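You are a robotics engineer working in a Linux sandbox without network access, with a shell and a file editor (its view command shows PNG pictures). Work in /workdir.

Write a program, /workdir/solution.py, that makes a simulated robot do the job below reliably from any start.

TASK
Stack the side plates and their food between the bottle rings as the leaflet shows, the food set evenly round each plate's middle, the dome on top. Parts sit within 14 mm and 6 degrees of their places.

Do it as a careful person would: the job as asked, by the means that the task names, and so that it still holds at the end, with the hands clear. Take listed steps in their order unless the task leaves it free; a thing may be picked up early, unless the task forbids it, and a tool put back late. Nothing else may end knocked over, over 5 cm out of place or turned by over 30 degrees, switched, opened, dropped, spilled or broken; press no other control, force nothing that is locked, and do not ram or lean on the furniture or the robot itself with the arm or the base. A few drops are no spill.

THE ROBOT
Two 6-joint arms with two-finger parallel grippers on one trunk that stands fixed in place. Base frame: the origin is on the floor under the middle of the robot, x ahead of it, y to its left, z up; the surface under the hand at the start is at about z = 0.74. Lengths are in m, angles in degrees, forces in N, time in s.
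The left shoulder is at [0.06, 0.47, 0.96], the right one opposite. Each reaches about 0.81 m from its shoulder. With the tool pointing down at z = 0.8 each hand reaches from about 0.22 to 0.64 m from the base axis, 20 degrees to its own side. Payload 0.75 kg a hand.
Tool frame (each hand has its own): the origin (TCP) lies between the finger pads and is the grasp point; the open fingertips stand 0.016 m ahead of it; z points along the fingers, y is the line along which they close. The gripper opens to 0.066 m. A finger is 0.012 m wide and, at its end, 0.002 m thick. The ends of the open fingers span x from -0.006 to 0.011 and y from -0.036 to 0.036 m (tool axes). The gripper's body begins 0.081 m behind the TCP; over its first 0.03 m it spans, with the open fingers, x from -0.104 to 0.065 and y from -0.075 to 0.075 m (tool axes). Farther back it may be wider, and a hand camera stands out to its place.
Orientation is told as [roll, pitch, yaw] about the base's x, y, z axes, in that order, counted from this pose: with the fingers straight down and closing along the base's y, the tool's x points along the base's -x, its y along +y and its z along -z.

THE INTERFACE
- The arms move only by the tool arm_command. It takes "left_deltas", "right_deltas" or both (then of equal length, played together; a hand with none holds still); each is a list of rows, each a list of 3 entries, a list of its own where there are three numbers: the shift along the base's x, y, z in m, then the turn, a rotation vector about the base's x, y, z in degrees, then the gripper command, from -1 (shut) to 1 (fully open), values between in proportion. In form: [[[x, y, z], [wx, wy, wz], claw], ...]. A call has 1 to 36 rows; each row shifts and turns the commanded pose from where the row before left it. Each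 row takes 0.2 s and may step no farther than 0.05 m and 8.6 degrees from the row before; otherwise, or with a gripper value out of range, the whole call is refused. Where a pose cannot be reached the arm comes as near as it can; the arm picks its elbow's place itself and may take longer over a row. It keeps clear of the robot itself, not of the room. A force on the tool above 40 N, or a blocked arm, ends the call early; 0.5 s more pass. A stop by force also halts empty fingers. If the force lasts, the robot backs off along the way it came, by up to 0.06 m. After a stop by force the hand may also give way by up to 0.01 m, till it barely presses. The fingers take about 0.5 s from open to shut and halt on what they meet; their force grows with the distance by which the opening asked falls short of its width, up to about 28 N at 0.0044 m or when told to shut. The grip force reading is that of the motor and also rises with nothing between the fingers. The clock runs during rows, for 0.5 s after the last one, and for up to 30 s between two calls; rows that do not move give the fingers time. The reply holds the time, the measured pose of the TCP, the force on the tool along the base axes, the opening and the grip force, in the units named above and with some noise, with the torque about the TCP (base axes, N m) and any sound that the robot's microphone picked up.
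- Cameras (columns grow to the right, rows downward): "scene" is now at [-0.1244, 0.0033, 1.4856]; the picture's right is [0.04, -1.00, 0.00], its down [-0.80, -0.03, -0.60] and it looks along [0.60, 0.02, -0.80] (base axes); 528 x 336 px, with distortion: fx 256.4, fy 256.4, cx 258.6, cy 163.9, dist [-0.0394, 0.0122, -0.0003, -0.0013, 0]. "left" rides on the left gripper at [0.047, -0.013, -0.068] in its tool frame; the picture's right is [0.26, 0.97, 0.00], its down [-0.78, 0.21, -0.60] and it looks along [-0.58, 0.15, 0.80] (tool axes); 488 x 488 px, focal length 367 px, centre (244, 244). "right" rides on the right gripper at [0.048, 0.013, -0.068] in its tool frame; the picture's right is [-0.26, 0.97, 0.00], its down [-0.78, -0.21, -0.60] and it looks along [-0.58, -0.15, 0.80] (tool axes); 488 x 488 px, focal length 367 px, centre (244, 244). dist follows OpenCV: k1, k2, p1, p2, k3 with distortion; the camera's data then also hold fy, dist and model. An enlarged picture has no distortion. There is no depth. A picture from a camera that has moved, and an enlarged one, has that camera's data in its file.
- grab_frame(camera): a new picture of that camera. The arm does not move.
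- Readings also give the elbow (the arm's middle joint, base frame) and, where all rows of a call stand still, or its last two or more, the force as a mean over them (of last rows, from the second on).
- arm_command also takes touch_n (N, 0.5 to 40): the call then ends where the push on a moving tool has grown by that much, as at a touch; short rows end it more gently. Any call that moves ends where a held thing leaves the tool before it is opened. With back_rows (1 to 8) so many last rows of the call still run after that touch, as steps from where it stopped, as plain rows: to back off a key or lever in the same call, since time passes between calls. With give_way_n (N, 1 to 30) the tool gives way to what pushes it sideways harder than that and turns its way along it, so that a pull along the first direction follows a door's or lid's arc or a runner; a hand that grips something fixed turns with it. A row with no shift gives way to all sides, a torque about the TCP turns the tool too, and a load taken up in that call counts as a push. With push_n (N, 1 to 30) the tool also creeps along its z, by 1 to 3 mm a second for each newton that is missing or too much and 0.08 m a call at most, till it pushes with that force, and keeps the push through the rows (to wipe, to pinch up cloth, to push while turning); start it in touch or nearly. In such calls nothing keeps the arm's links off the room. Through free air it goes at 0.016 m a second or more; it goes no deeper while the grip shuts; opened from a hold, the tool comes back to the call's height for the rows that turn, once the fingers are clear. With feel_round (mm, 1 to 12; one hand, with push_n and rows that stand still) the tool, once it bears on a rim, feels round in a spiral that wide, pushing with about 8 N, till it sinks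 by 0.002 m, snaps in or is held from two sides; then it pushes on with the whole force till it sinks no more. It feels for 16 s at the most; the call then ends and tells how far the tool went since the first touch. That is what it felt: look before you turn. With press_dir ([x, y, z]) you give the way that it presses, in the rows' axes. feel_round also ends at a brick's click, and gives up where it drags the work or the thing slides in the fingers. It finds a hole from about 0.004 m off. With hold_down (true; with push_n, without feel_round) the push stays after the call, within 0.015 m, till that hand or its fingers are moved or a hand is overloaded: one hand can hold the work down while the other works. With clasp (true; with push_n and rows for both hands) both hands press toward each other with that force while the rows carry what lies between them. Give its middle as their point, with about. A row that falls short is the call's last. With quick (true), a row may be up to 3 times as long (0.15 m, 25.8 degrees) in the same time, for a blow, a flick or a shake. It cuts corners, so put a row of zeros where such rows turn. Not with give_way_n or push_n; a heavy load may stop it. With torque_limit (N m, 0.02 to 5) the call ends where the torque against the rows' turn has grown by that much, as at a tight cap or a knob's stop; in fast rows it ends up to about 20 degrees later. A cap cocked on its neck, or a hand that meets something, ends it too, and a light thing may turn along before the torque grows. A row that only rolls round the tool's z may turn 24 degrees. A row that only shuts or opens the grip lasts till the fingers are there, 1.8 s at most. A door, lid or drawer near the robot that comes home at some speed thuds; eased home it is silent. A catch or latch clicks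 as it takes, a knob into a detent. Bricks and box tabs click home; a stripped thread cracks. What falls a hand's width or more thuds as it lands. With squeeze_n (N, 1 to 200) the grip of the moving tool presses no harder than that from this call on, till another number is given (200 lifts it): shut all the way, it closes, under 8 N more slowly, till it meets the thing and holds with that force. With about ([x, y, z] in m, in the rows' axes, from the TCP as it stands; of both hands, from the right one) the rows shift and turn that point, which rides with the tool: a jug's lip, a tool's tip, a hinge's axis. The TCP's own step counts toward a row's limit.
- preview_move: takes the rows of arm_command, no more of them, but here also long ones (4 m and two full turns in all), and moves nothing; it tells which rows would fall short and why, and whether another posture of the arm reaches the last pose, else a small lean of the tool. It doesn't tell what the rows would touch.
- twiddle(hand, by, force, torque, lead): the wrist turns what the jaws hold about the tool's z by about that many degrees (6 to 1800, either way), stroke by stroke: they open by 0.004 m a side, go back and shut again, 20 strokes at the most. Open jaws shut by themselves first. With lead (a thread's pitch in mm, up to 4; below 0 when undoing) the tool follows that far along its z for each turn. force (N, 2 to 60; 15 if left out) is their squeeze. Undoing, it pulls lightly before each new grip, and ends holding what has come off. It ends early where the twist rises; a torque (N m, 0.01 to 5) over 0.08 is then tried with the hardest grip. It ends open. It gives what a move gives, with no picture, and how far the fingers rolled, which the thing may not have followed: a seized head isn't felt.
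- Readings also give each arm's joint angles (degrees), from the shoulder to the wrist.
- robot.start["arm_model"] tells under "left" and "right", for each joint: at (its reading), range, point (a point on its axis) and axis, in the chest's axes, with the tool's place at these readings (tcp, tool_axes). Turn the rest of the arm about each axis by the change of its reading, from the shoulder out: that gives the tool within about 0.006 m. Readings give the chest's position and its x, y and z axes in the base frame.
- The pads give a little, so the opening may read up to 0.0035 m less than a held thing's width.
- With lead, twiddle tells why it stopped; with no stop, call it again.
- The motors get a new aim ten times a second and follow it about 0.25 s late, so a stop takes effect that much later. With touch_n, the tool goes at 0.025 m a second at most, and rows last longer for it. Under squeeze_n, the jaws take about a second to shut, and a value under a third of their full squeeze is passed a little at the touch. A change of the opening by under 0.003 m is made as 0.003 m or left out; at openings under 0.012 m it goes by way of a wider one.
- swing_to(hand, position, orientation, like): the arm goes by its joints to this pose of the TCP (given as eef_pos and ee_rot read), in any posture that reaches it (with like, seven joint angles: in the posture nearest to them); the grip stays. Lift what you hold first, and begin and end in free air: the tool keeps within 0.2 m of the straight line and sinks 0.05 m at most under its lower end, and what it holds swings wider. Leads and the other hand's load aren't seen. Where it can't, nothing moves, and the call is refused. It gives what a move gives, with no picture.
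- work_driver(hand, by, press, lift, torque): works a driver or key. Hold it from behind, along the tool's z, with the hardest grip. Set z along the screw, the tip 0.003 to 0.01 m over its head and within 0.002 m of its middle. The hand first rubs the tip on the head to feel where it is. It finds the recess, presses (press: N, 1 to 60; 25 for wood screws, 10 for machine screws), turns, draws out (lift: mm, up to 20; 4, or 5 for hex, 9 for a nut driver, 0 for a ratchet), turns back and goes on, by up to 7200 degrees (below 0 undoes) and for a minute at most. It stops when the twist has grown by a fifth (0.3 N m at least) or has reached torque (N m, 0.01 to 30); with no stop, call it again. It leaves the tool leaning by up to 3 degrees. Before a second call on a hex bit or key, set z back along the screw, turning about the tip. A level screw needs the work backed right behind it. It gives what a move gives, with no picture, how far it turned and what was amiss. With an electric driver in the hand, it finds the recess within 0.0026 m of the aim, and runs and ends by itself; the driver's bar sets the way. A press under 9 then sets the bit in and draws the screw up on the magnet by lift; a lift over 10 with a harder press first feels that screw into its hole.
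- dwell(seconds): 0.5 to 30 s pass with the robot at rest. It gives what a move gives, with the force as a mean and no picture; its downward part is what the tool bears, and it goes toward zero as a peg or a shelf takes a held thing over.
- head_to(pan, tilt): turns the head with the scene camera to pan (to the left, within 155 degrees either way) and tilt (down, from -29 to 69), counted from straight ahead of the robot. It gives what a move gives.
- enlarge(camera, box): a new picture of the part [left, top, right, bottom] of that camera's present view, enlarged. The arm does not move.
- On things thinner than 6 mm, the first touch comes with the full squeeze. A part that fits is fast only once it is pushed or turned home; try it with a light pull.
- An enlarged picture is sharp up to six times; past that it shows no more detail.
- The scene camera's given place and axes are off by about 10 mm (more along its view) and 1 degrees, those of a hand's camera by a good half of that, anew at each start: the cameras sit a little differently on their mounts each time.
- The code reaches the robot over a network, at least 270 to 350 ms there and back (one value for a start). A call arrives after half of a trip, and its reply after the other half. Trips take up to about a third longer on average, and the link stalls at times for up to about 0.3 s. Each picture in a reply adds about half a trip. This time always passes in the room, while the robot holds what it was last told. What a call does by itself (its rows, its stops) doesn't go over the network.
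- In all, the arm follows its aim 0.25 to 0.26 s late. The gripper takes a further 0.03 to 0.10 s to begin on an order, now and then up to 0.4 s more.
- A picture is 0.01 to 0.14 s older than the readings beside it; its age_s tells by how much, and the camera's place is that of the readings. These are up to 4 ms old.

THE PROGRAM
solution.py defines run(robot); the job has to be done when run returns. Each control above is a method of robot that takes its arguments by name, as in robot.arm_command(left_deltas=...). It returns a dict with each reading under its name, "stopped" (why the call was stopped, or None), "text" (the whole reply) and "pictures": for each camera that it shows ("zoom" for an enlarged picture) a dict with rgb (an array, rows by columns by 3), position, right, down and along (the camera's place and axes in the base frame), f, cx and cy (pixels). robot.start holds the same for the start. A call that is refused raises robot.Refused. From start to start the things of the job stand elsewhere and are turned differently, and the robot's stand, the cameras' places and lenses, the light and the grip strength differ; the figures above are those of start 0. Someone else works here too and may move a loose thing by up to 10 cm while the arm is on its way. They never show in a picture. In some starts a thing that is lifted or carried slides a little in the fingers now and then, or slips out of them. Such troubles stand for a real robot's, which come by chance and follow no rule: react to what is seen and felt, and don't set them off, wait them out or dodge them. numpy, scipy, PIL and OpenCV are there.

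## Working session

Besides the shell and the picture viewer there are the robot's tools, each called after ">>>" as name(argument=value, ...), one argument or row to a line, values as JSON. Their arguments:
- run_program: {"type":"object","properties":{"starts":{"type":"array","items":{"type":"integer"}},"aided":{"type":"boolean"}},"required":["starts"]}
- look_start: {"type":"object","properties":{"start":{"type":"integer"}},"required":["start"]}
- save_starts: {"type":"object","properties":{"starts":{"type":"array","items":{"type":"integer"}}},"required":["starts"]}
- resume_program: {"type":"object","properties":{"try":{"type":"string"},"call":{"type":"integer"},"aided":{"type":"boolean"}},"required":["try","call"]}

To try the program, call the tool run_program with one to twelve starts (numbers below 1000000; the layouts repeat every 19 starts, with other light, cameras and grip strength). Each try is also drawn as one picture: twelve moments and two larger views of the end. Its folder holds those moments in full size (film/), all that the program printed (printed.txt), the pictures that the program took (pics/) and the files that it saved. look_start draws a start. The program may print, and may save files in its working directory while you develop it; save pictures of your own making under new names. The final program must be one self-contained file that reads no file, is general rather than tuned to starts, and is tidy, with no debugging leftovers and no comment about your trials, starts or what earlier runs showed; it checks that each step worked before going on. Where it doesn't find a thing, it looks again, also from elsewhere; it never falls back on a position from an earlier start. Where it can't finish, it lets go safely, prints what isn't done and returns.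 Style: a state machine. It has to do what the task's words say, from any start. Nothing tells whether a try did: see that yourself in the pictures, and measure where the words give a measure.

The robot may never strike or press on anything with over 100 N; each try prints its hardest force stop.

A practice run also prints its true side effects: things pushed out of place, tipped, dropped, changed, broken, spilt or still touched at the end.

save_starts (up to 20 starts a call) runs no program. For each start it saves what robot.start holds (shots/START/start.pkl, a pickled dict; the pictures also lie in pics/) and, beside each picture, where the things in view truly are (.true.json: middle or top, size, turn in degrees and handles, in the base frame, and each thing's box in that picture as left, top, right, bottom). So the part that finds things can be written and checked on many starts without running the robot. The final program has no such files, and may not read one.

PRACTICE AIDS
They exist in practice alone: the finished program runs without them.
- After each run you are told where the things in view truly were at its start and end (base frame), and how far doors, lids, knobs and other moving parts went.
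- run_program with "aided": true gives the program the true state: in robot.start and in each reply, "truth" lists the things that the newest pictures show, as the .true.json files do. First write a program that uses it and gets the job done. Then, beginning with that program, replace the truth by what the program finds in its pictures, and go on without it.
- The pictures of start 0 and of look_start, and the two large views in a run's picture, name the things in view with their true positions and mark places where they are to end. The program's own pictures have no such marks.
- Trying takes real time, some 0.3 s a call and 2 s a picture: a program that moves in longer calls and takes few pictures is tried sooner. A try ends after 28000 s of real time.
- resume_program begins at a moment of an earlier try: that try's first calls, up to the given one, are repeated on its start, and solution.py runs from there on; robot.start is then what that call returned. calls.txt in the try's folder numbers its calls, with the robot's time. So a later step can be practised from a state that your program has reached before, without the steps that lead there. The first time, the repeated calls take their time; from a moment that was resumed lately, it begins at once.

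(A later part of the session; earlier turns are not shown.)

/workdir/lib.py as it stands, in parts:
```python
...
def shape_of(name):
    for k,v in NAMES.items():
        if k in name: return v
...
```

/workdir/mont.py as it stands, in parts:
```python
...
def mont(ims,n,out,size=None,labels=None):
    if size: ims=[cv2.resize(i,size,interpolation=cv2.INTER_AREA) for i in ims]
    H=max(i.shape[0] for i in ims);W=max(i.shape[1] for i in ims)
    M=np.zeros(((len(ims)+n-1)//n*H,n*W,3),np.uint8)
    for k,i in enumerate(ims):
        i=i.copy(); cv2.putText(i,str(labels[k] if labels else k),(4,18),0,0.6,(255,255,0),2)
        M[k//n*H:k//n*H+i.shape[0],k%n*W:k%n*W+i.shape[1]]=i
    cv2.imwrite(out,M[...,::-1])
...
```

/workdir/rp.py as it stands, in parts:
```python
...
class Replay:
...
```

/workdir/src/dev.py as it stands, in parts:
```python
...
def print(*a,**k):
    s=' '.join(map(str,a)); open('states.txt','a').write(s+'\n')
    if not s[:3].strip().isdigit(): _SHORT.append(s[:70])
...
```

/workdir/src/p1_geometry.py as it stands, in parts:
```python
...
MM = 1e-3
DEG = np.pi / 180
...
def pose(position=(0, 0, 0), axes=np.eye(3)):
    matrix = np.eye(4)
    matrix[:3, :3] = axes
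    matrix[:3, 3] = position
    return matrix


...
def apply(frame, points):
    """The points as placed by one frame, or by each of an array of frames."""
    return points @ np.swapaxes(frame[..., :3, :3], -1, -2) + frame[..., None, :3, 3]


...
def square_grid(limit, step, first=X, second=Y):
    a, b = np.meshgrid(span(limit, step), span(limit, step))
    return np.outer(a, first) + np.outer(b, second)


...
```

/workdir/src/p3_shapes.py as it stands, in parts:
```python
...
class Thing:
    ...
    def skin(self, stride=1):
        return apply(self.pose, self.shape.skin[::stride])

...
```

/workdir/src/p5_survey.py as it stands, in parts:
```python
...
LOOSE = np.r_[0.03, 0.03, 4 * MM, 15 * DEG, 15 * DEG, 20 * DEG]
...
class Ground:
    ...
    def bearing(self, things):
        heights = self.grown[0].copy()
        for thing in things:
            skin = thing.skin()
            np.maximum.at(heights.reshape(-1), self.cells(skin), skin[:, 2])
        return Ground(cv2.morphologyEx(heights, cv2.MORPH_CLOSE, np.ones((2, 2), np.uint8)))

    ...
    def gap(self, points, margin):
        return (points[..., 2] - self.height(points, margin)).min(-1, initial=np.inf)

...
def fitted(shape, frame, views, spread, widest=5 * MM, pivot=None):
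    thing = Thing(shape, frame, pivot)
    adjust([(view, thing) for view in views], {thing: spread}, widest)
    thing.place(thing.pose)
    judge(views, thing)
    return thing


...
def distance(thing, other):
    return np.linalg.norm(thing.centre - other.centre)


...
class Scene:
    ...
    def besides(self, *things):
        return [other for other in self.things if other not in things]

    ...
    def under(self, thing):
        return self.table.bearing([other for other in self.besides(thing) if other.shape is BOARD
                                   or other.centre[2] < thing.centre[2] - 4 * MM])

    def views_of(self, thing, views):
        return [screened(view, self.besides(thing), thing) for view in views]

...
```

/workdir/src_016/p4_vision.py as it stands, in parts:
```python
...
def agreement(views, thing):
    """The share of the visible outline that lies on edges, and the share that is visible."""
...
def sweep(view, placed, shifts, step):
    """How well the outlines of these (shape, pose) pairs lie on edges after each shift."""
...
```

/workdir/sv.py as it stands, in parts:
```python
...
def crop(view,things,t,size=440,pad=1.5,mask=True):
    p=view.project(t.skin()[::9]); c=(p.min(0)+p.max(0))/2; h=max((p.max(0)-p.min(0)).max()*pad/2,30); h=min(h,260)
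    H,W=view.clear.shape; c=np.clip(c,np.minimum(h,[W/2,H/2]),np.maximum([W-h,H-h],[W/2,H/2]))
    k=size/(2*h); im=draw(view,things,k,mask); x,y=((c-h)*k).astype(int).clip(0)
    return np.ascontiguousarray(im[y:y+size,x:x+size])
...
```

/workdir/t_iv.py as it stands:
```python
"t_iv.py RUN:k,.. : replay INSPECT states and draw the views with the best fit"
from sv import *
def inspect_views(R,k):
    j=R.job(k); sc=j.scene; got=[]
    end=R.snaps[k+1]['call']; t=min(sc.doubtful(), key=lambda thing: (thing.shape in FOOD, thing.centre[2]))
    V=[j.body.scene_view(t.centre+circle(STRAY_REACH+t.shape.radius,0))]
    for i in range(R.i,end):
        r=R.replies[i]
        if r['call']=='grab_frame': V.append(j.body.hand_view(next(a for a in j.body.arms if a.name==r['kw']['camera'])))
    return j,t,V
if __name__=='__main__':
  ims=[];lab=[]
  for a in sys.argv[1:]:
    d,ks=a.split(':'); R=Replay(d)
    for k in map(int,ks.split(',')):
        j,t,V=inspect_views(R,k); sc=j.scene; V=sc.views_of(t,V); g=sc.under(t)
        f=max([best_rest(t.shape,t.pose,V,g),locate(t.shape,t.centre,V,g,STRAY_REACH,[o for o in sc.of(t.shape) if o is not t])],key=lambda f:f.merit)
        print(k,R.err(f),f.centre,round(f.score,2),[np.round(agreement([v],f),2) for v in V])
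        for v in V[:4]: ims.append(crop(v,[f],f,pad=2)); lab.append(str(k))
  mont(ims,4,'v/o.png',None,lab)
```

View /workdir/v/o.png

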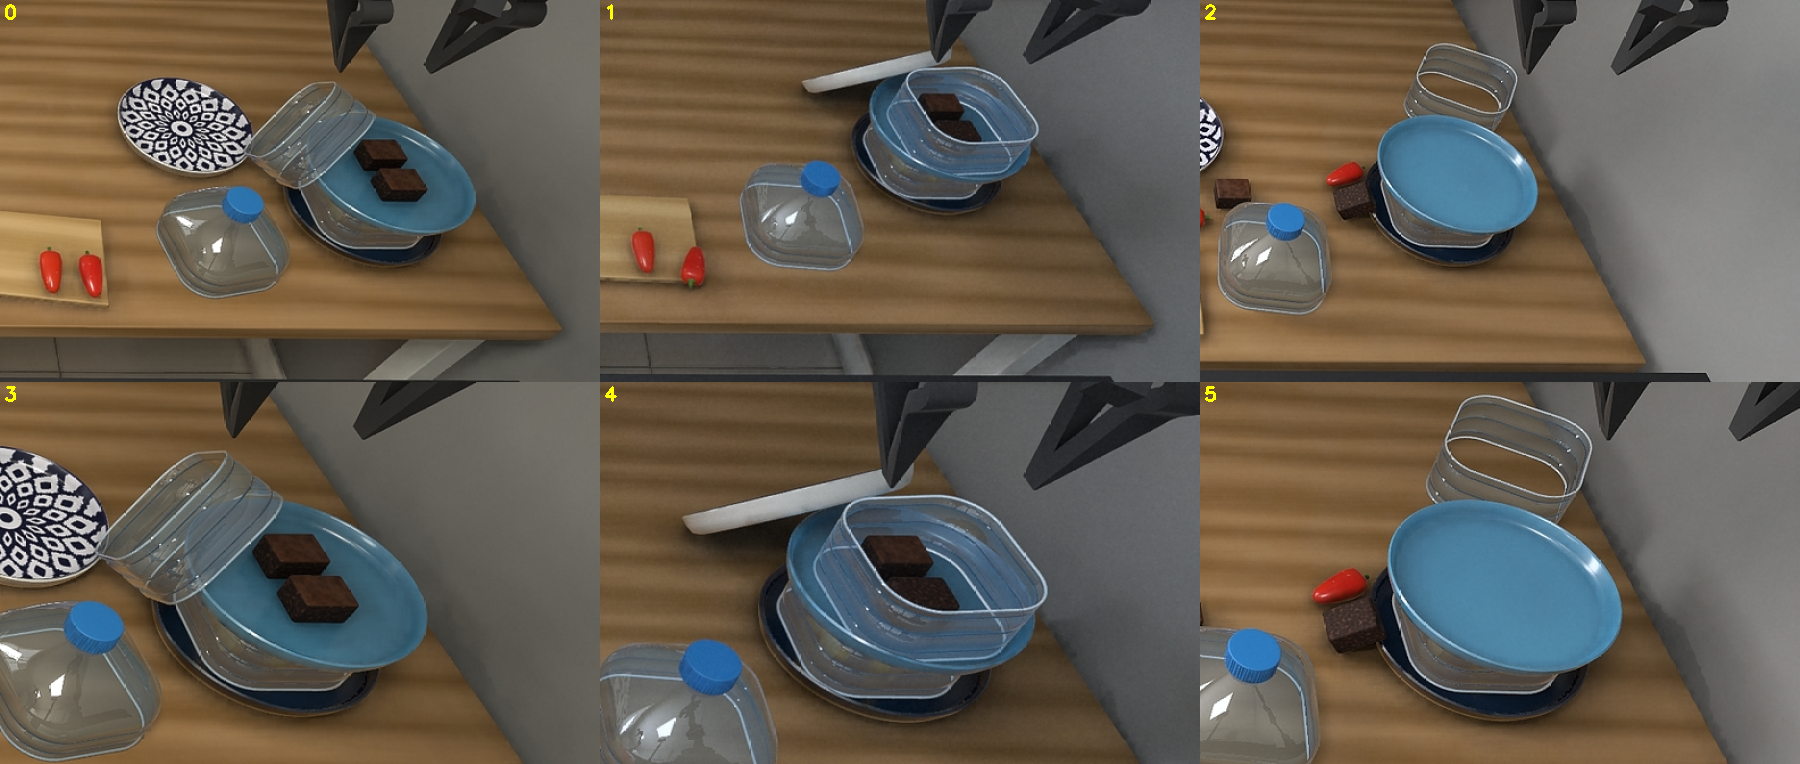

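```bash
cd /workdir && cat > t_br.py <<'EOF'
"t_br.py RUN:k : brute-force fit at the true place in the views of an INSPECT state"
from t_iv import *
from scipy.spatial.transform import Rotation as Ro
ims=[];lab=[]
for a in sys.argv[1:]:
    d,k=a.split(':'); k=int(k); R=Replay(d); j,t,V=inspect_views(R,k); sc=j.scene; V=sc.views_of(t,V)
    U=[u for u in R.truth if shape_of(u['name']) is t.shape]; u=max(U,key=lambda u:abs(np.sin(u['tilt']*DEG)))
    off=np.median([R.err(o)[:3] for o in sc.besides(t) if R.err(o) is not None and distance(o,t)<.2],0)*MM; c=np.array(u['centre'])+off
    A=Ro.random(4000,random_state=0).as_matrix(); A=A[np.abs(np.arccos(A[:,2,2])/DEG-u['tilt'])<7]
    S=[sum(sweep(v,[(t.shape,pose(c,ax))],square_grid(.004,.002),.004) for v in V).max() for ax in A]
    f=max([fitted(t.shape,pose(c,A[i]),V,LOOSE,8*MM) for i in np.argsort(S)[-10:]],key=lambda f:f.score)
    print(a,u['tilt'],R.err(f),round(f.score,2),[np.round(agreement([v],f),2) for v in V],'gap',sc.table.bearing(sc.besides(t)).gap(apply(f.pose,t.shape.skin[::3]*[.88,.88,1]),0).round(4),sc.under(t).gap(apply(f.pose,t.shape.skin[::3]*[.88,.88,1]),0).round(4))
    for v in V[:4]: ims.append(crop(v,[f],f,pad=1.8)); lab.append(a)
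mont(ims,4,'v/o.png',(400,400),lab)
EOF
awk '/INJECTED/{c++} c>=6' runs/020_start83/states.txt | sed 's/  */ /g; s/ \[[0-9]*s\]//' | grep -v "decide$"| cut -c1-130 | head -8; python3 t_br.py 020_start77:135 020_start81:196 020_start83:$(awk '/INJECTED/{c++} c>=6' runs/020_start83/states.txt | grep -m1 inspect | awk '{print $1}')
cat runs/01[4-9]*/{printed,states}.txt runs/02*/states.txt 2>/dev/null | grep -E " (approach|check|inspect) " | sed -E 's/.* (approach|check|inspect) +([a-z]+).* s([01]\.[0-9]+).*/\2 \3/' | grep -E "^[a-z]+ [01]" | python3 -c "
import sys,collections,numpy as np
D=collections.defaultdict(list)
for l in sys.stdin: a,b=l.split(); D[a].append(float(b))
for k,v in D.items(): print(k,len(v),sorted(v)[:14],np.median(v))"
```

```text
carry: INJECTED drop at [ 54. -47. 96.]
178 c839 recover patt(-39 5 73 y0 t2/51) open 16.0
179 c841 survey n=14 ?patt(-39 5 73 y0 t2/51) ?bott(23 9 1 y-3 t0/0) pepp(2 5 -0 y0 t0/5) pepp(1 5 -0 y1 t0/5)
181 c847 inspect bott(23 9 1 y-3 t0/0) -> bott(7 6 1 y1 t0/0) s0.92
182 c858 survey n=14 ?patt(-39 5 73 y0 t2/51) pepp(2 5 -0 y0 t0/5) pepp(1 5 -0 y1 t0/5)
184 c862 inspect patt(-39 5 73 y0 t2/51) -> patt(-39 5 73 y0 t2/51) s0.23 REMOVED
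185 c871 survey n=13 pepp(2 5 -0 y0 t0/5) pepp(1 5 -0 y1 t0/5)
187 c875 search n=13 pepp(2 5 -0 y0 t0/5) pepp(1 5 -0 y1 t0/5)
020_start77:135 69 [ 1.5 -5.   0.6 39.4 68.9 69. ] 0.83 [array([0.9, 0.9]), array([0.8 , 0.82]), array([0.91, 1.  ]), array([0.64, 0.77])] gap -0.0774 -0.0774
020_start81:196 145 [  4.9  -0.   -1.    0.5 144.6 145. ] 0.64 [array([0.52, 1.  ]), array([0.72, 0.79]), array([0.65, 1.  ]), array([0., 0.])] gap -0.071 -0.003
020_start83:181 0 [7.  5.9 1.3 0.9 0.6 0. ] 0.92 [array([0.94, 0.53]), array([0.92, 0.43]), array([0.86, 0.62]), array([0.88, 0.44])] gap -0.0821 -0.026
navy 160 [0.16, 0.42, 0.42, 0.49, 0.54, 0.56, 0.62, 0.63, 0.63, 0.64, 0.64, 0.64, 0.65, 0.65] 0.85
appl 472 [0.31, 0.4, 0.42, 0.44, 0.48, 0.48, 0.49, 0.49, 0.49, 0.5, 0.51, 0.51, 0.51, 0.51] 0.83
bott 322 [0.13, 0.18, 0.28, 0.52, 0.52, 0.57, 0.6, 0.84, 0.87, 0.87, 0.87, 0.87, 0.87, 0.88] 0.92
dome 49 [0.74, 0.77, 0.77, 0.78, 0.79, 0.79, 0.8, 0.8, 0.8, 0.8, 0.8, 0.8, 0.8, 0.8] 0.82
pale 235 [0.79, 0.8, 0.82, 0.82, 0.82, 0.83, 0.83, 0.83, 0.83, 0.83, 0.83, 0.83, 0.83, 0.83] 0.92
brow 217 [0.2, 0.31, 0.36, 0.53, 0.55, 0.6, 0.6, 0.61, 0.64, 0.65, 0.67, 0.69, 0.71, 0.71] 0.84
patt 72 [0.09, 0.23, 0.55, 0.59, 0.6, 0.6, 0.6, 0.61, 0.61, 0.65, 0.66, 0.66, 0.67, 0.68] 0.72
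pepp 107 [0.31, 0.59, 0.61, 0.68, 0.7, 0.72, 0.72, 0.72, 0.74, 0.74, 0.76, 0.77, 0.77, 0.77] 0.83
```

View /workdir/v/o.png

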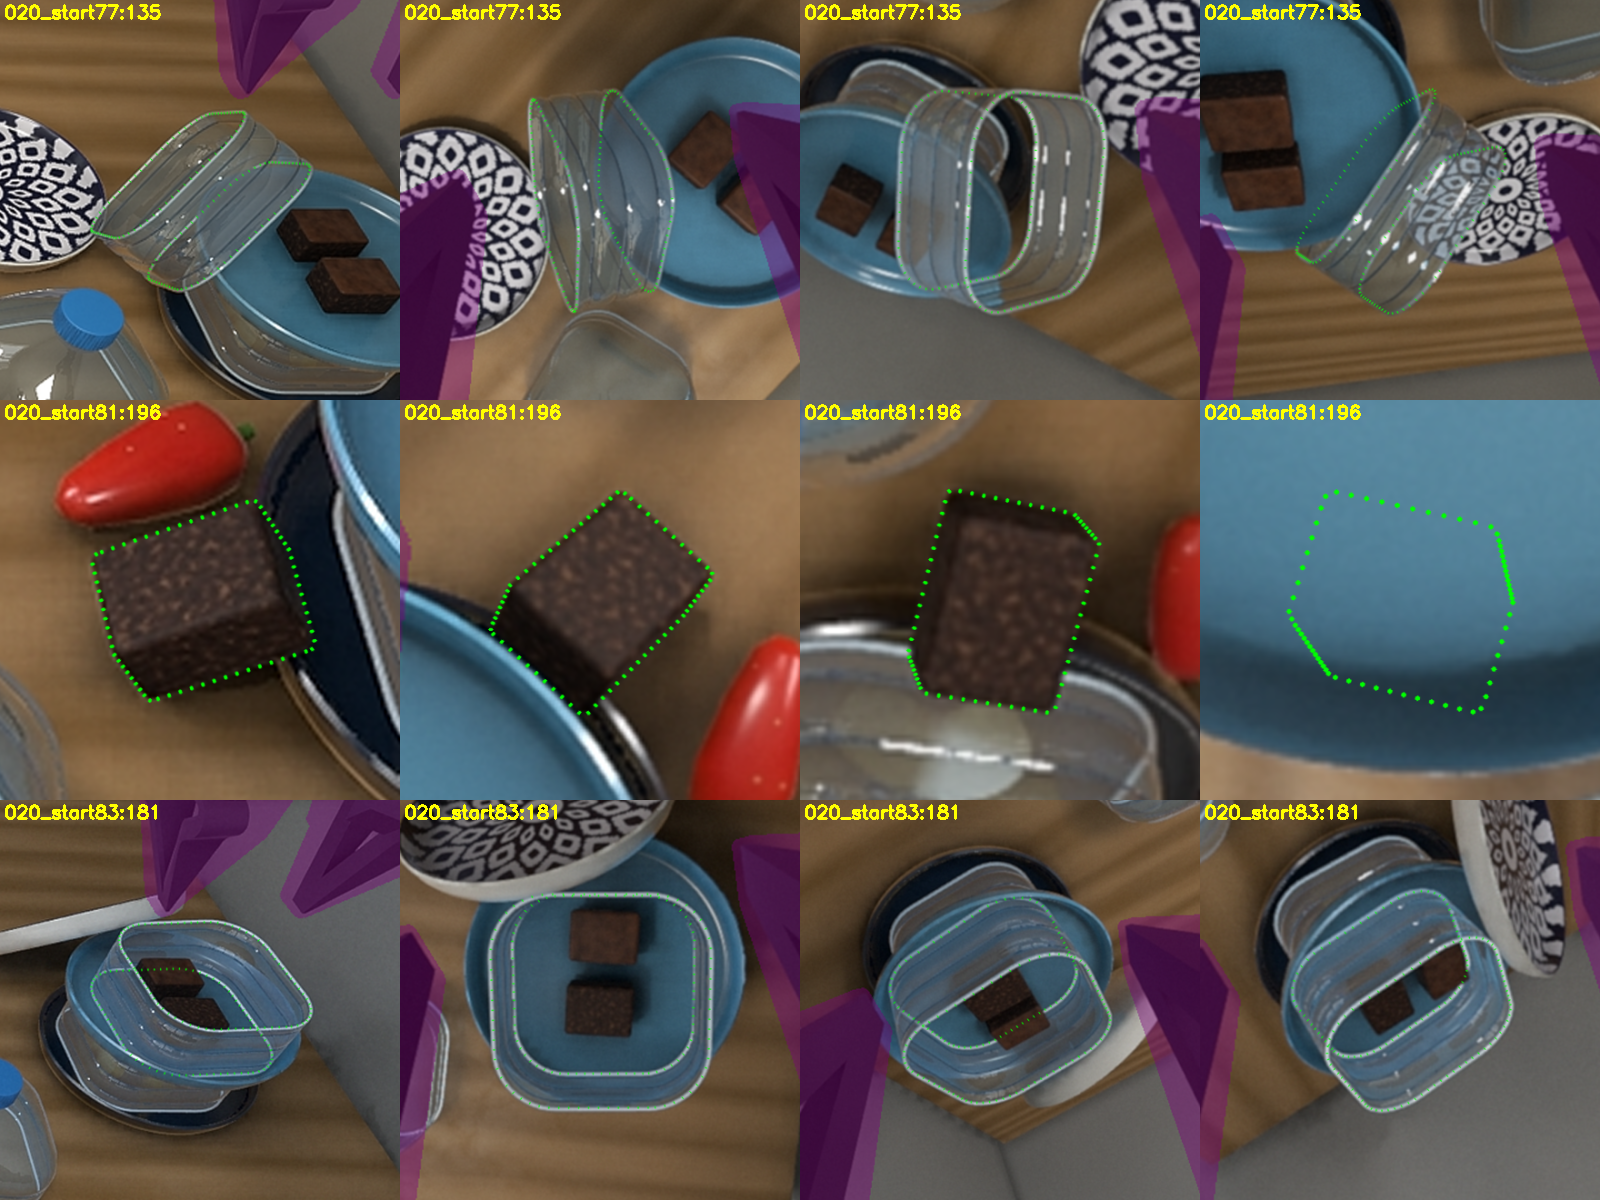

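```bash
cd /workdir && wc -l src/*.py && cat src/p1*.py src/p2*.py src/p3*.py
```

```text
   103 src/dev.py
   134 src/p1_geometry.py
   154 src/p2_robot.py
   159 src/p3_shapes.py
   301 src/p4_vision.py
   473 src/p5_survey.py
   260 src/p6_body.py
   126 src/p7_calibration.py
   316 src/p8_planner.py
   481 src/p9_job.py
  2507 total
"""Builds the leaflet's plate stack: plates, food, bottle rings and the dome.

Things are found by fitting their outlines to the pictures. The same fit calibrates the
cameras and the soft arms. A state machine then moves one part at a time, looking before
each grasp and each release, and checking afterwards where the part has come to rest.
Lengths are in metres, angles in radians, and a pose is a 4 x 4 matrix in the base frame.
"""
import copy
import enum
import itertools
from dataclasses import dataclass, field, replace

import cv2
import numpy as np
from scipy.spatial.transform import Rotation

cv2.setNumThreads(1)

MM = 1e-3
DEG = np.pi / 180
TABLE_Z = 0.74
X, Y, Z = np.eye(3)
DOWN = np.diag([-1.0, 1.0, -1.0])


# ---------------------------------------------------------------- geometry

def rotation(vector):
    return cv2.Rodrigues(np.asarray(vector, float))[0]


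def pose(position=(0, 0, 0), axes=np.eye(3)):
    matrix = np.eye(4)
    matrix[:3, :3] = axes
    matrix[:3, 3] = position
    return matrix


def turn(vector):
    return pose(axes=rotation(vector))


def inverse(frame):
    return np.linalg.inv(frame)


def apply(frame, points):
    """The points as placed by one frame, or by each of an array of frames."""
    return points @ np.swapaxes(frame[..., :3, :3], -1, -2) + frame[..., None, :3, 3]


def nudged(frame, twist):
    """The frame shifted by twist[:3] and turned about its own origin by twist[3:]."""
    return pose(frame[:3, 3] + twist[:3], rotation(twist[3:]) @ frame[:3, :3])


def shifted(frame, shift):
    return pose(shift) @ frame


def twist_between(start, end):
    spin = Rotation.from_matrix(end[:3, :3] @ start[:3, :3].T).as_rotvec()
    return np.r_[end[:3, 3] - start[:3, 3], spin]


def deviation(frame, goal):
    """The greater of the shift between two poses and of their turn on a lever of 0.1 m."""
    twist = twist_between(frame, goal)
    return max(np.linalg.norm(twist[:3]), 0.1 * np.linalg.norm(twist[3:]))


def twist_about(point, axes=np.eye(3)):
    """Maps a twist about a point, in the given axes, to one about the base frame's origin."""
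    matrix = np.kron(np.eye(2), axes)
    matrix[:3, 3:] = np.cross(point, axes.T).T
    return matrix


def heading(frame):
    return np.arctan2(frame[1, 0], frame[0, 0])


def tilt(frame):
    return np.arccos(np.clip(frame[2, 2], -1, 1))


def wrapped(angle, period=2 * np.pi):
    return (angle + period / 2) % period - period / 2


def unit(vectors):
    return vectors / (np.linalg.norm(vectors, axis=-1, keepdims=True) + 1e-12)


def span(limit, step):
    count = int(limit / step + 1e-6)
    return np.arange(-count, count + 1) * step


def square_grid(limit, step, first=X, second=Y):
    a, b = np.meshgrid(span(limit, step), span(limit, step))
    return np.outer(a, first) + np.outer(b, second)


def spaced(path, step):
    """Evenly spaced points on a polyline, and the index of the segment that each lies on."""
    run = np.r_[0, np.cumsum(np.linalg.norm(np.diff(path, axis=0), axis=1))]
    at = np.arange(step / 2, run[-1], step)
    points = np.column_stack([np.interp(at, run, axis) for axis in path.T])
    return points, np.searchsorted(run, at) - 1


def rounded_box(half_x, half_y, corner, z):
    """A closed level outline, anticlockwise from above; a circle if all three sizes agree."""
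    quarters = []
    for index, (sx, sy) in enumerate([(1, 1), (-1, 1), (-1, -1), (1, -1)]):
        angle = (index + np.linspace(0, 1, 46)) * np.pi / 2
        quarters.append(np.c_[sx * (half_x - corner) + corner * np.cos(angle),
                              sy * (half_y - corner) + corner * np.sin(angle), np.full(46, z)])
    return np.vstack(quarters + [quarters[0][:1]])


def circle(radius, z):
    return rounded_box(radius, radius, radius, z)


def loft(outlines, step):
    """Points on the skin that joins successive outlines with equally many corners."""
    points = []
    for lower, upper in zip(outlines[:-1], outlines[1:]):
        count = int(np.linalg.norm(upper - lower, axis=1).max() / step) + 2
        points += [spaced(lower + share * (upper - lower), step)[0]
                   for share in np.linspace(0, 1, count)]
    return np.vstack(points)


# ---------------------------------------------------------------- the robot's model

TRUNK_CORNER = np.array([0.19, 0.62, 0.87])
SHOULDER = np.array([0.06, 0.47, 0.96])
UPPER_ARM = np.array([0.0596, 0.0, 0.3])
FOREARM = 0.3
WRIST_TO_TCP = 0.1997
FULL_OPENING = 0.066
JOINT_LOW = np.array([-170, -100, 20, -170, 8, -172]) * DEG
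JOINT_HIGH = np.array([170, 67, 165, 170, 122, 172]) * DEG
JOINT_PLAY = np.array([0.25, 0.65, 0.25, 0.05, 0.05, 0.25]) * DEG


def slab(z, x_from, x_to, y_from, y_to):
    corners = [(x_from, y_from), (x_to, y_from), (x_to, y_to), (x_from, y_to), (x_from, y_from)]
    return np.array([(x, y, z) for x, y in corners]) * MM


FINGERTIP = [slab(16, -4, 9, 0, 2.5), slab(0, -9, 12.5, 0, 8), slab(-20, -15, 17, 0, 17)]
FINGER_ROOT = [FINGERTIP[-1], slab(-52, -27, 32, 0, 29), slab(-75, -27, 32, 0, 29)]
GRIPPER_BODY = [[slab(-75, -24, 32, -75, 75), slab(-105, -24, 32, -75, 75)],
                [slab(-68, 44, 66, -28, 28), slab(-100, 30, 66, -28, 28)],
                [slab(-95, -104, -20, -28, 28), slab(-148, -104, -20, -28, 28)],
                [slab(-105, -40, 40, -45, 45), slab(-235, -40, 40, -45, 45)]]


def both_fingers(points, opening):
    outward = points + Y * opening / 2
    return [outward, outward * [1, -1, 1]]


class Head:
    """The scene camera, with the error of the pose that it reports."""

    SPREAD = np.r_[[8 * MM] * 3, [0.8 * DEG] * 3]

    def __init__(self):
        self.offset = np.zeros(6)

    def camera(self, view):
        return nudged(view.told, self.offset)

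    def jacobian(self, view):
        return twist_about(view.told[:3, 3])


class Arm:
    """One arm: its kinematics, and the errors between its readings and where it truly is."""

    JOINTS, BASE, MOUNT = slice(0, 6), slice(6, 12), slice(12, 18)
    SPREAD = np.r_[[1.5 * DEG] * 6, [4 * MM] * 3, [0.5 * DEG] * 3,
                   5 * MM, 4 * MM, 7 * MM, [0.6 * DEG] * 3]

    def __init__(self, name, side):
        self.name = name
        self.side = side
        self.shoulder = SHOULDER * [1, side, 1]
        self.offset = np.zeros(18)
        self.joints = None
        self.opening = FULL_OPENING
        self.upward_force = 0.0
        self.mount = None
        self.claw = 1.0
        self.aim = None
        self.in_step = False
        self.sag = np.zeros(6)
        self.play = np.zeros(6)
        self.failed_grasps = []

    def chain(self, joints):
        """Points on the joints' axes, those axes, and the tool's pose, as the robot reckons."""
        frame, points, axes = pose(self.shoulder), [], []
        links = [0 * Z, UPPER_ARM, FOREARM * Z, 0 * Z, 0 * Z, WRIST_TO_TCP * Z]
        for angle, axis, link in zip(joints, [Z, Y, Y, Z, Y, Z], links):
            points.append(frame[:3, 3])
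            axes.append(frame[:3, :3] @ axis)
            frame = frame @ turn(angle * axis) @ pose(link)
        return np.array(points), np.array(axes), frame

    def reading(self, joints):
        return self.chain(joints)[2]

    def solve(self, tools):
        """Joint angles for one or many tool poses as the robot reckons; NaN out of reach."""
        wrist = tools[..., :3, 3] - WRIST_TO_TCP * tools[..., :3, 2] - self.shoulder
        pan = np.arctan2(wrist[..., 1], wrist[..., 0])
        upper, crook = np.linalg.norm(UPPER_ARM), np.arctan2(UPPER_ARM[0], UPPER_ARM[2])
        cosine = ((wrist ** 2).sum(-1) - upper ** 2 - FOREARM ** 2) / (2 * upper * FOREARM)
        bend = np.arccos(np.where(np.abs(cosine) < 1, cosine, np.nan))
        lift = (np.arctan2(np.hypot(wrist[..., 0], wrist[..., 1]), wrist[..., 2])
                - np.arctan2(FOREARM * np.sin(bend), upper + FOREARM * np.cos(bend)))
        slope = lift + bend
        ahead = np.stack([np.sin(slope) * np.cos(pan), np.sin(slope) * np.sin(pan),
                          np.cos(slope)], -1)
        aside = np.stack([-np.sin(pan), np.cos(pan), 0 * pan], -1)
        hand = np.stack([np.cross(aside, ahead), aside, ahead], -2) @ tools[..., :3, :3]
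        return np.stack([pan, lift - crook, bend + crook,
                         np.arctan2(hand[..., 1, 2], hand[..., 0, 2]),
                         np.arccos(np.clip(hand[..., 2, 2], -1, 1)),
                         np.arctan2(hand[..., 2, 1], -hand[..., 2, 0])], -1)

    def refine(self, reading):
        """Makes the joint readings finer by the tool's pose as the robot reckons it."""
        joints = self.solve(reading)
        if np.abs(joints - self.joints).max() < 2 * DEG:
            self.joints = joints

    def base_error(self):
        return nudged(pose(self.shoulder), self.offset[self.BASE]) @ pose(-self.shoulder)

    def tool_at(self, joints):
        """Where the tool truly is at these joint readings."""
        return self.base_error() @ self.reading(joints + self.offset[self.JOINTS])

    @property
    def tool(self):
        return self.tool_at(self.joints)

    def joints_for(self, tools):
        """The joint readings at which the tool truly has these poses."""
        return self.solve(inverse(self.base_error()) @ tools) - self.offset[self.JOINTS]

    def camera(self, view):
        """The hand camera's true pose; in the tool's frame for a view without joint angles."""
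        mounted = nudged(view.told, self.offset[self.MOUNT])
        return mounted if view.joints is None else self.tool_at(view.joints) @ mounted

    def slope(self, joints, mount):
        """How the hand's camera moves with each of the offsets."""
        columns, tool = np.zeros((6, 18)), np.eye(4)
        if joints is not None:
            points, axes, tool = self.chain(joints + self.offset[self.JOINTS])
            columns[:, self.JOINTS] = np.c_[np.cross(points, axes), axes].T
            columns[:, self.BASE] = twist_about(self.shoulder)
        columns[:, self.MOUNT] = twist_about((tool @ mount)[:3, 3], tool[:3, :3])
        return columns

    def jacobian(self, view):
        return self.slope(view.joints, view.told)

    def blocks(self):
        """Convex sets of points that together enclose the arm as it stands."""
        parts = [np.vstack(part) for part in GRIPPER_BODY]
        parts += both_fingers(np.vstack(FINGERTIP + FINGER_ROOT[:2]), self.opening)
        parts += both_fingers(np.vstack(FINGER_ROOT[1:]), self.opening)
        tool = self.tool
        shoulder, elbow, wrist = self.chain(self.joints)[0][1:4]
        crook = shoulder + rotation(self.joints[0] * Z) @ rotation(self.joints[1] * Y) @ (UPPER_ARM * Z)
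        ball = unit(np.array(list(itertools.product((-1, 0, 1), repeat=3))))
        links = [np.vstack([start + radius * ball, end + radius * ball]) for start, end, radius
                 in [(shoulder, crook, 0.035), (crook, elbow, 0.04), (elbow, wrist, 0.06)]]
        return [apply(tool, part) for part in parts] + links


# ---------------------------------------------------------------- the things' shapes

@dataclass
class Rim:
    """A curve that shows as an edge, where all the faces with these `normals` are in sight."""
    cue: str
    points: np.ndarray
    tangents: np.ndarray
    normals: list


def rim(cue, path, step=6 * MM, normals=()):
    points, segments = spaced(path, step)
    return Rim(cue, points, unit(np.diff(path, axis=0))[segments],
               [np.broadcast_to(each, path.shape)[segments] for each in normals])


@dataclass
class Hull:
    """A convex body whose silhouette shows as an edge; cut faces lack the `peel`'s normals."""
    cue: str
    points: np.ndarray
    peel: np.ndarray = None


@dataclass(eq=False, repr=False)
class Shape:
    """What is known of a kind of thing, in a frame at its middle with z up when it rests.

    `topples` are the turns to the other ways in which it can lie, and `twin` turns it over
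    onto a like face. It is clear below `opaque`.
    """
    name: str
    skin: np.ndarray
    symmetry: int
    rims: list = field(default_factory=list)
    hull: Hull = None
    topples: tuple = ()
    twin: np.ndarray = None
    opaque: float = -1.0

    def __post_init__(self):
        self.rest = -self.skin[:, 2].min()
        self.radius = np.hypot(self.skin[:, 0], self.skin[:, 1]).max()


PLATE_FLOOR = 0.006
BOARD_HEIGHT = 0.010


def bottle_outline(z, scale=1.0):
    return rounded_box(0.0643 * scale, 0.0643 * scale, 0.035 * scale, z)


def plate_shape(name):
    floor = PLATE_FLOOR - 0.010
    profile = [(0.001, floor), (0.082, floor), (0.092, 0.010), (0.0955, 0.010), (0.084, -0.010),
               (0.05, -0.010)]
    skin = loft([circle(r, z) for r, z in profile], 2 * MM)
    return Shape(name, skin, 0, [rim('cool', circle(0.0955, 0.0095))])


def ring_shape():
    skin = loft([bottle_outline(-0.03), bottle_outline(0.03)], 2 * MM)
    rims = [rim('line', bottle_outline(z)) for z in (-0.029, 0.029)]
    return Shape('bottle ring', skin, 4, rims, opaque=1.0)


def dome_shape():
    outlines = [bottle_outline(-0.052), bottle_outline(-0.018), bottle_outline(0.006, 0.8),
                circle(0.0205, 0.032), circle(0.0205, 0.052), circle(0.001, 0.052)]
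    rims = [rim('line', bottle_outline(-0.051)), rim('cool', circle(0.0205, 0.0515), 4 * MM)]
    return Shape('dome', loft(outlines, 2 * MM), 4, rims, opaque=0.032)


def board_shape():
    outlines = [rounded_box(0.13, 0.0625, 0.002, z) for z in (-0.005, 0.005)]
    skin = loft(outlines + [rounded_box(0.069, 0.0015, 0.001, 0.005)], 2 * MM)
    return Shape('board', skin, 2, [rim('light', outlines[1], 8 * MM)])


def apple_shape():
    """A wedge that lies on one cut face, with its peel toward +y."""
    core, wedge = np.array([0, -15.2, -13.5]) * MM, 69 * DEG
    angle = np.linspace(0, np.pi, 21)
    crease = np.c_[np.r_[25, 28.2 * np.cos(angle), -25], np.r_[2, 9 + 20 * np.sin(angle), 2],
                   np.zeros(23)] * MM
    outward = unit((crease - 9 * MM * Y) * [1, 2, 0])
    turns = [rotation(part * X) for part in np.linspace(0, wedge, 9)]
    arcs, peel = [core + crease @ each.T for each in turns], [outward @ each.T for each in turns]
    skin = loft([arcs[0] * X + core] + arcs + [arcs[-1] * X + core], 1.5 * MM)
    rims = [rim('yellow', arcs[0], 3 * MM, [peel[0], -Z]),
            rim('yellow', arcs[-1][::-1], 3 * MM, [peel[-1][::-1], turns[-1] @ Z])]
    twin = pose(core) @ turn(np.pi * rotation(wedge / 2 * X) @ Y) @ pose(-core)
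    return Shape('apple piece', skin, 1, rims, Hull('yellow', np.vstack(arcs), np.vstack(peel)),
                 (-(np.pi + wedge) / 2 * X,), twin)


def brownie_shape():
    outlines = [rounded_box(0.0225 - inset, 0.017 - inset, 0.002, z)[::8]
                for inset, z in [(0.001, -0.013), (0, -0.0115), (0, 0.0115), (0.001, 0.013)]]
    lids = [outlines[end] * [0.3, 0.02, 1] for end in (0, -1)]
    return Shape('brownie', loft(lids[:1] + outlines + lids[1:], 1.5 * MM), 2, [],
                 Hull('brown', np.vstack(outlines)), (np.pi / 2 * X, np.pi / 2 * Y))


def pepper_shape():
    """A flattened cone with its stalk toward +x."""
    angle = np.linspace(0, 2 * np.pi, 25)
    profile = [(-30, 2.6), (-27, 6.4), (-14, 10.5), (0, 13), (13.4, 13.6), (18.6, 12), (21.8, 8),
               (22, 2.5), (30, 2)]
    hoops = [np.c_[np.full(25, x), wide * np.cos(angle),
                   0.08 * x + 0.83 * wide * np.sin(angle)] * MM for x, wide in profile]
    return Shape('pepper', loft(hoops, 1.5 * MM), 1, [], Hull('red', np.vstack(hoops[:-2])))


def finger_shape():
    edge = np.array([[17.1, 56.3, -30], [8.7, 33.2, 15.7], [-3.5, 33.2, 15.7], [-3.5, 34.2, 15.7],
                     [-14.1, 36.4, -20]]) * MM
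    paths = [edge, edge[::-1] * [1, -1, 1]]
    return Shape('open fingers', edge, 1, [rim('dark', path, 3 * MM) for path in paths])


NAVY, BLUE, PATTERNED = PLATES = [plate_shape(colour + ' plate')
                                  for colour in ('navy', 'pale blue', 'patterned')]
APPLE, BROWNIE, PEPPER = FOOD = [apple_shape(), brownie_shape(), pepper_shape()]
RING, DOME, BOARD, FINGERS = ring_shape(), dome_shape(), board_shape(), finger_shape()


class Thing:
    """A thing and its believed pose: a first guess, and a fitted offset in the pivot's frame."""

    def __init__(self, shape, frame, pivot=None):
        self.shape = shape
        self.place(frame, pivot)
        self.score = self.visible = self.merit = 0.0
        self.doubtful = self.seen_close = self.trapped = False
        self.usual_misfit = 0.0

    def place(self, frame, pivot=None):
        self.pivot = pose(frame[:3, 3]) if pivot is None else pivot
        self.guess = inverse(self.pivot) @ frame
        self.offset = np.zeros(6)

    @property
    def pose(self):
        return self.pivot @ nudged(np.eye(4), self.offset) @ self.guess

    @property
    def centre(self):
        return self.pose[:3, 3]

    def skin(self, stride=1):
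        return apply(self.pose, self.shape.skin[::stride])

    def jacobian(self, view):
        return twist_about((self.pivot @ pose(self.offset[:3]))[:3, 3], self.pivot[:3, :3])
```

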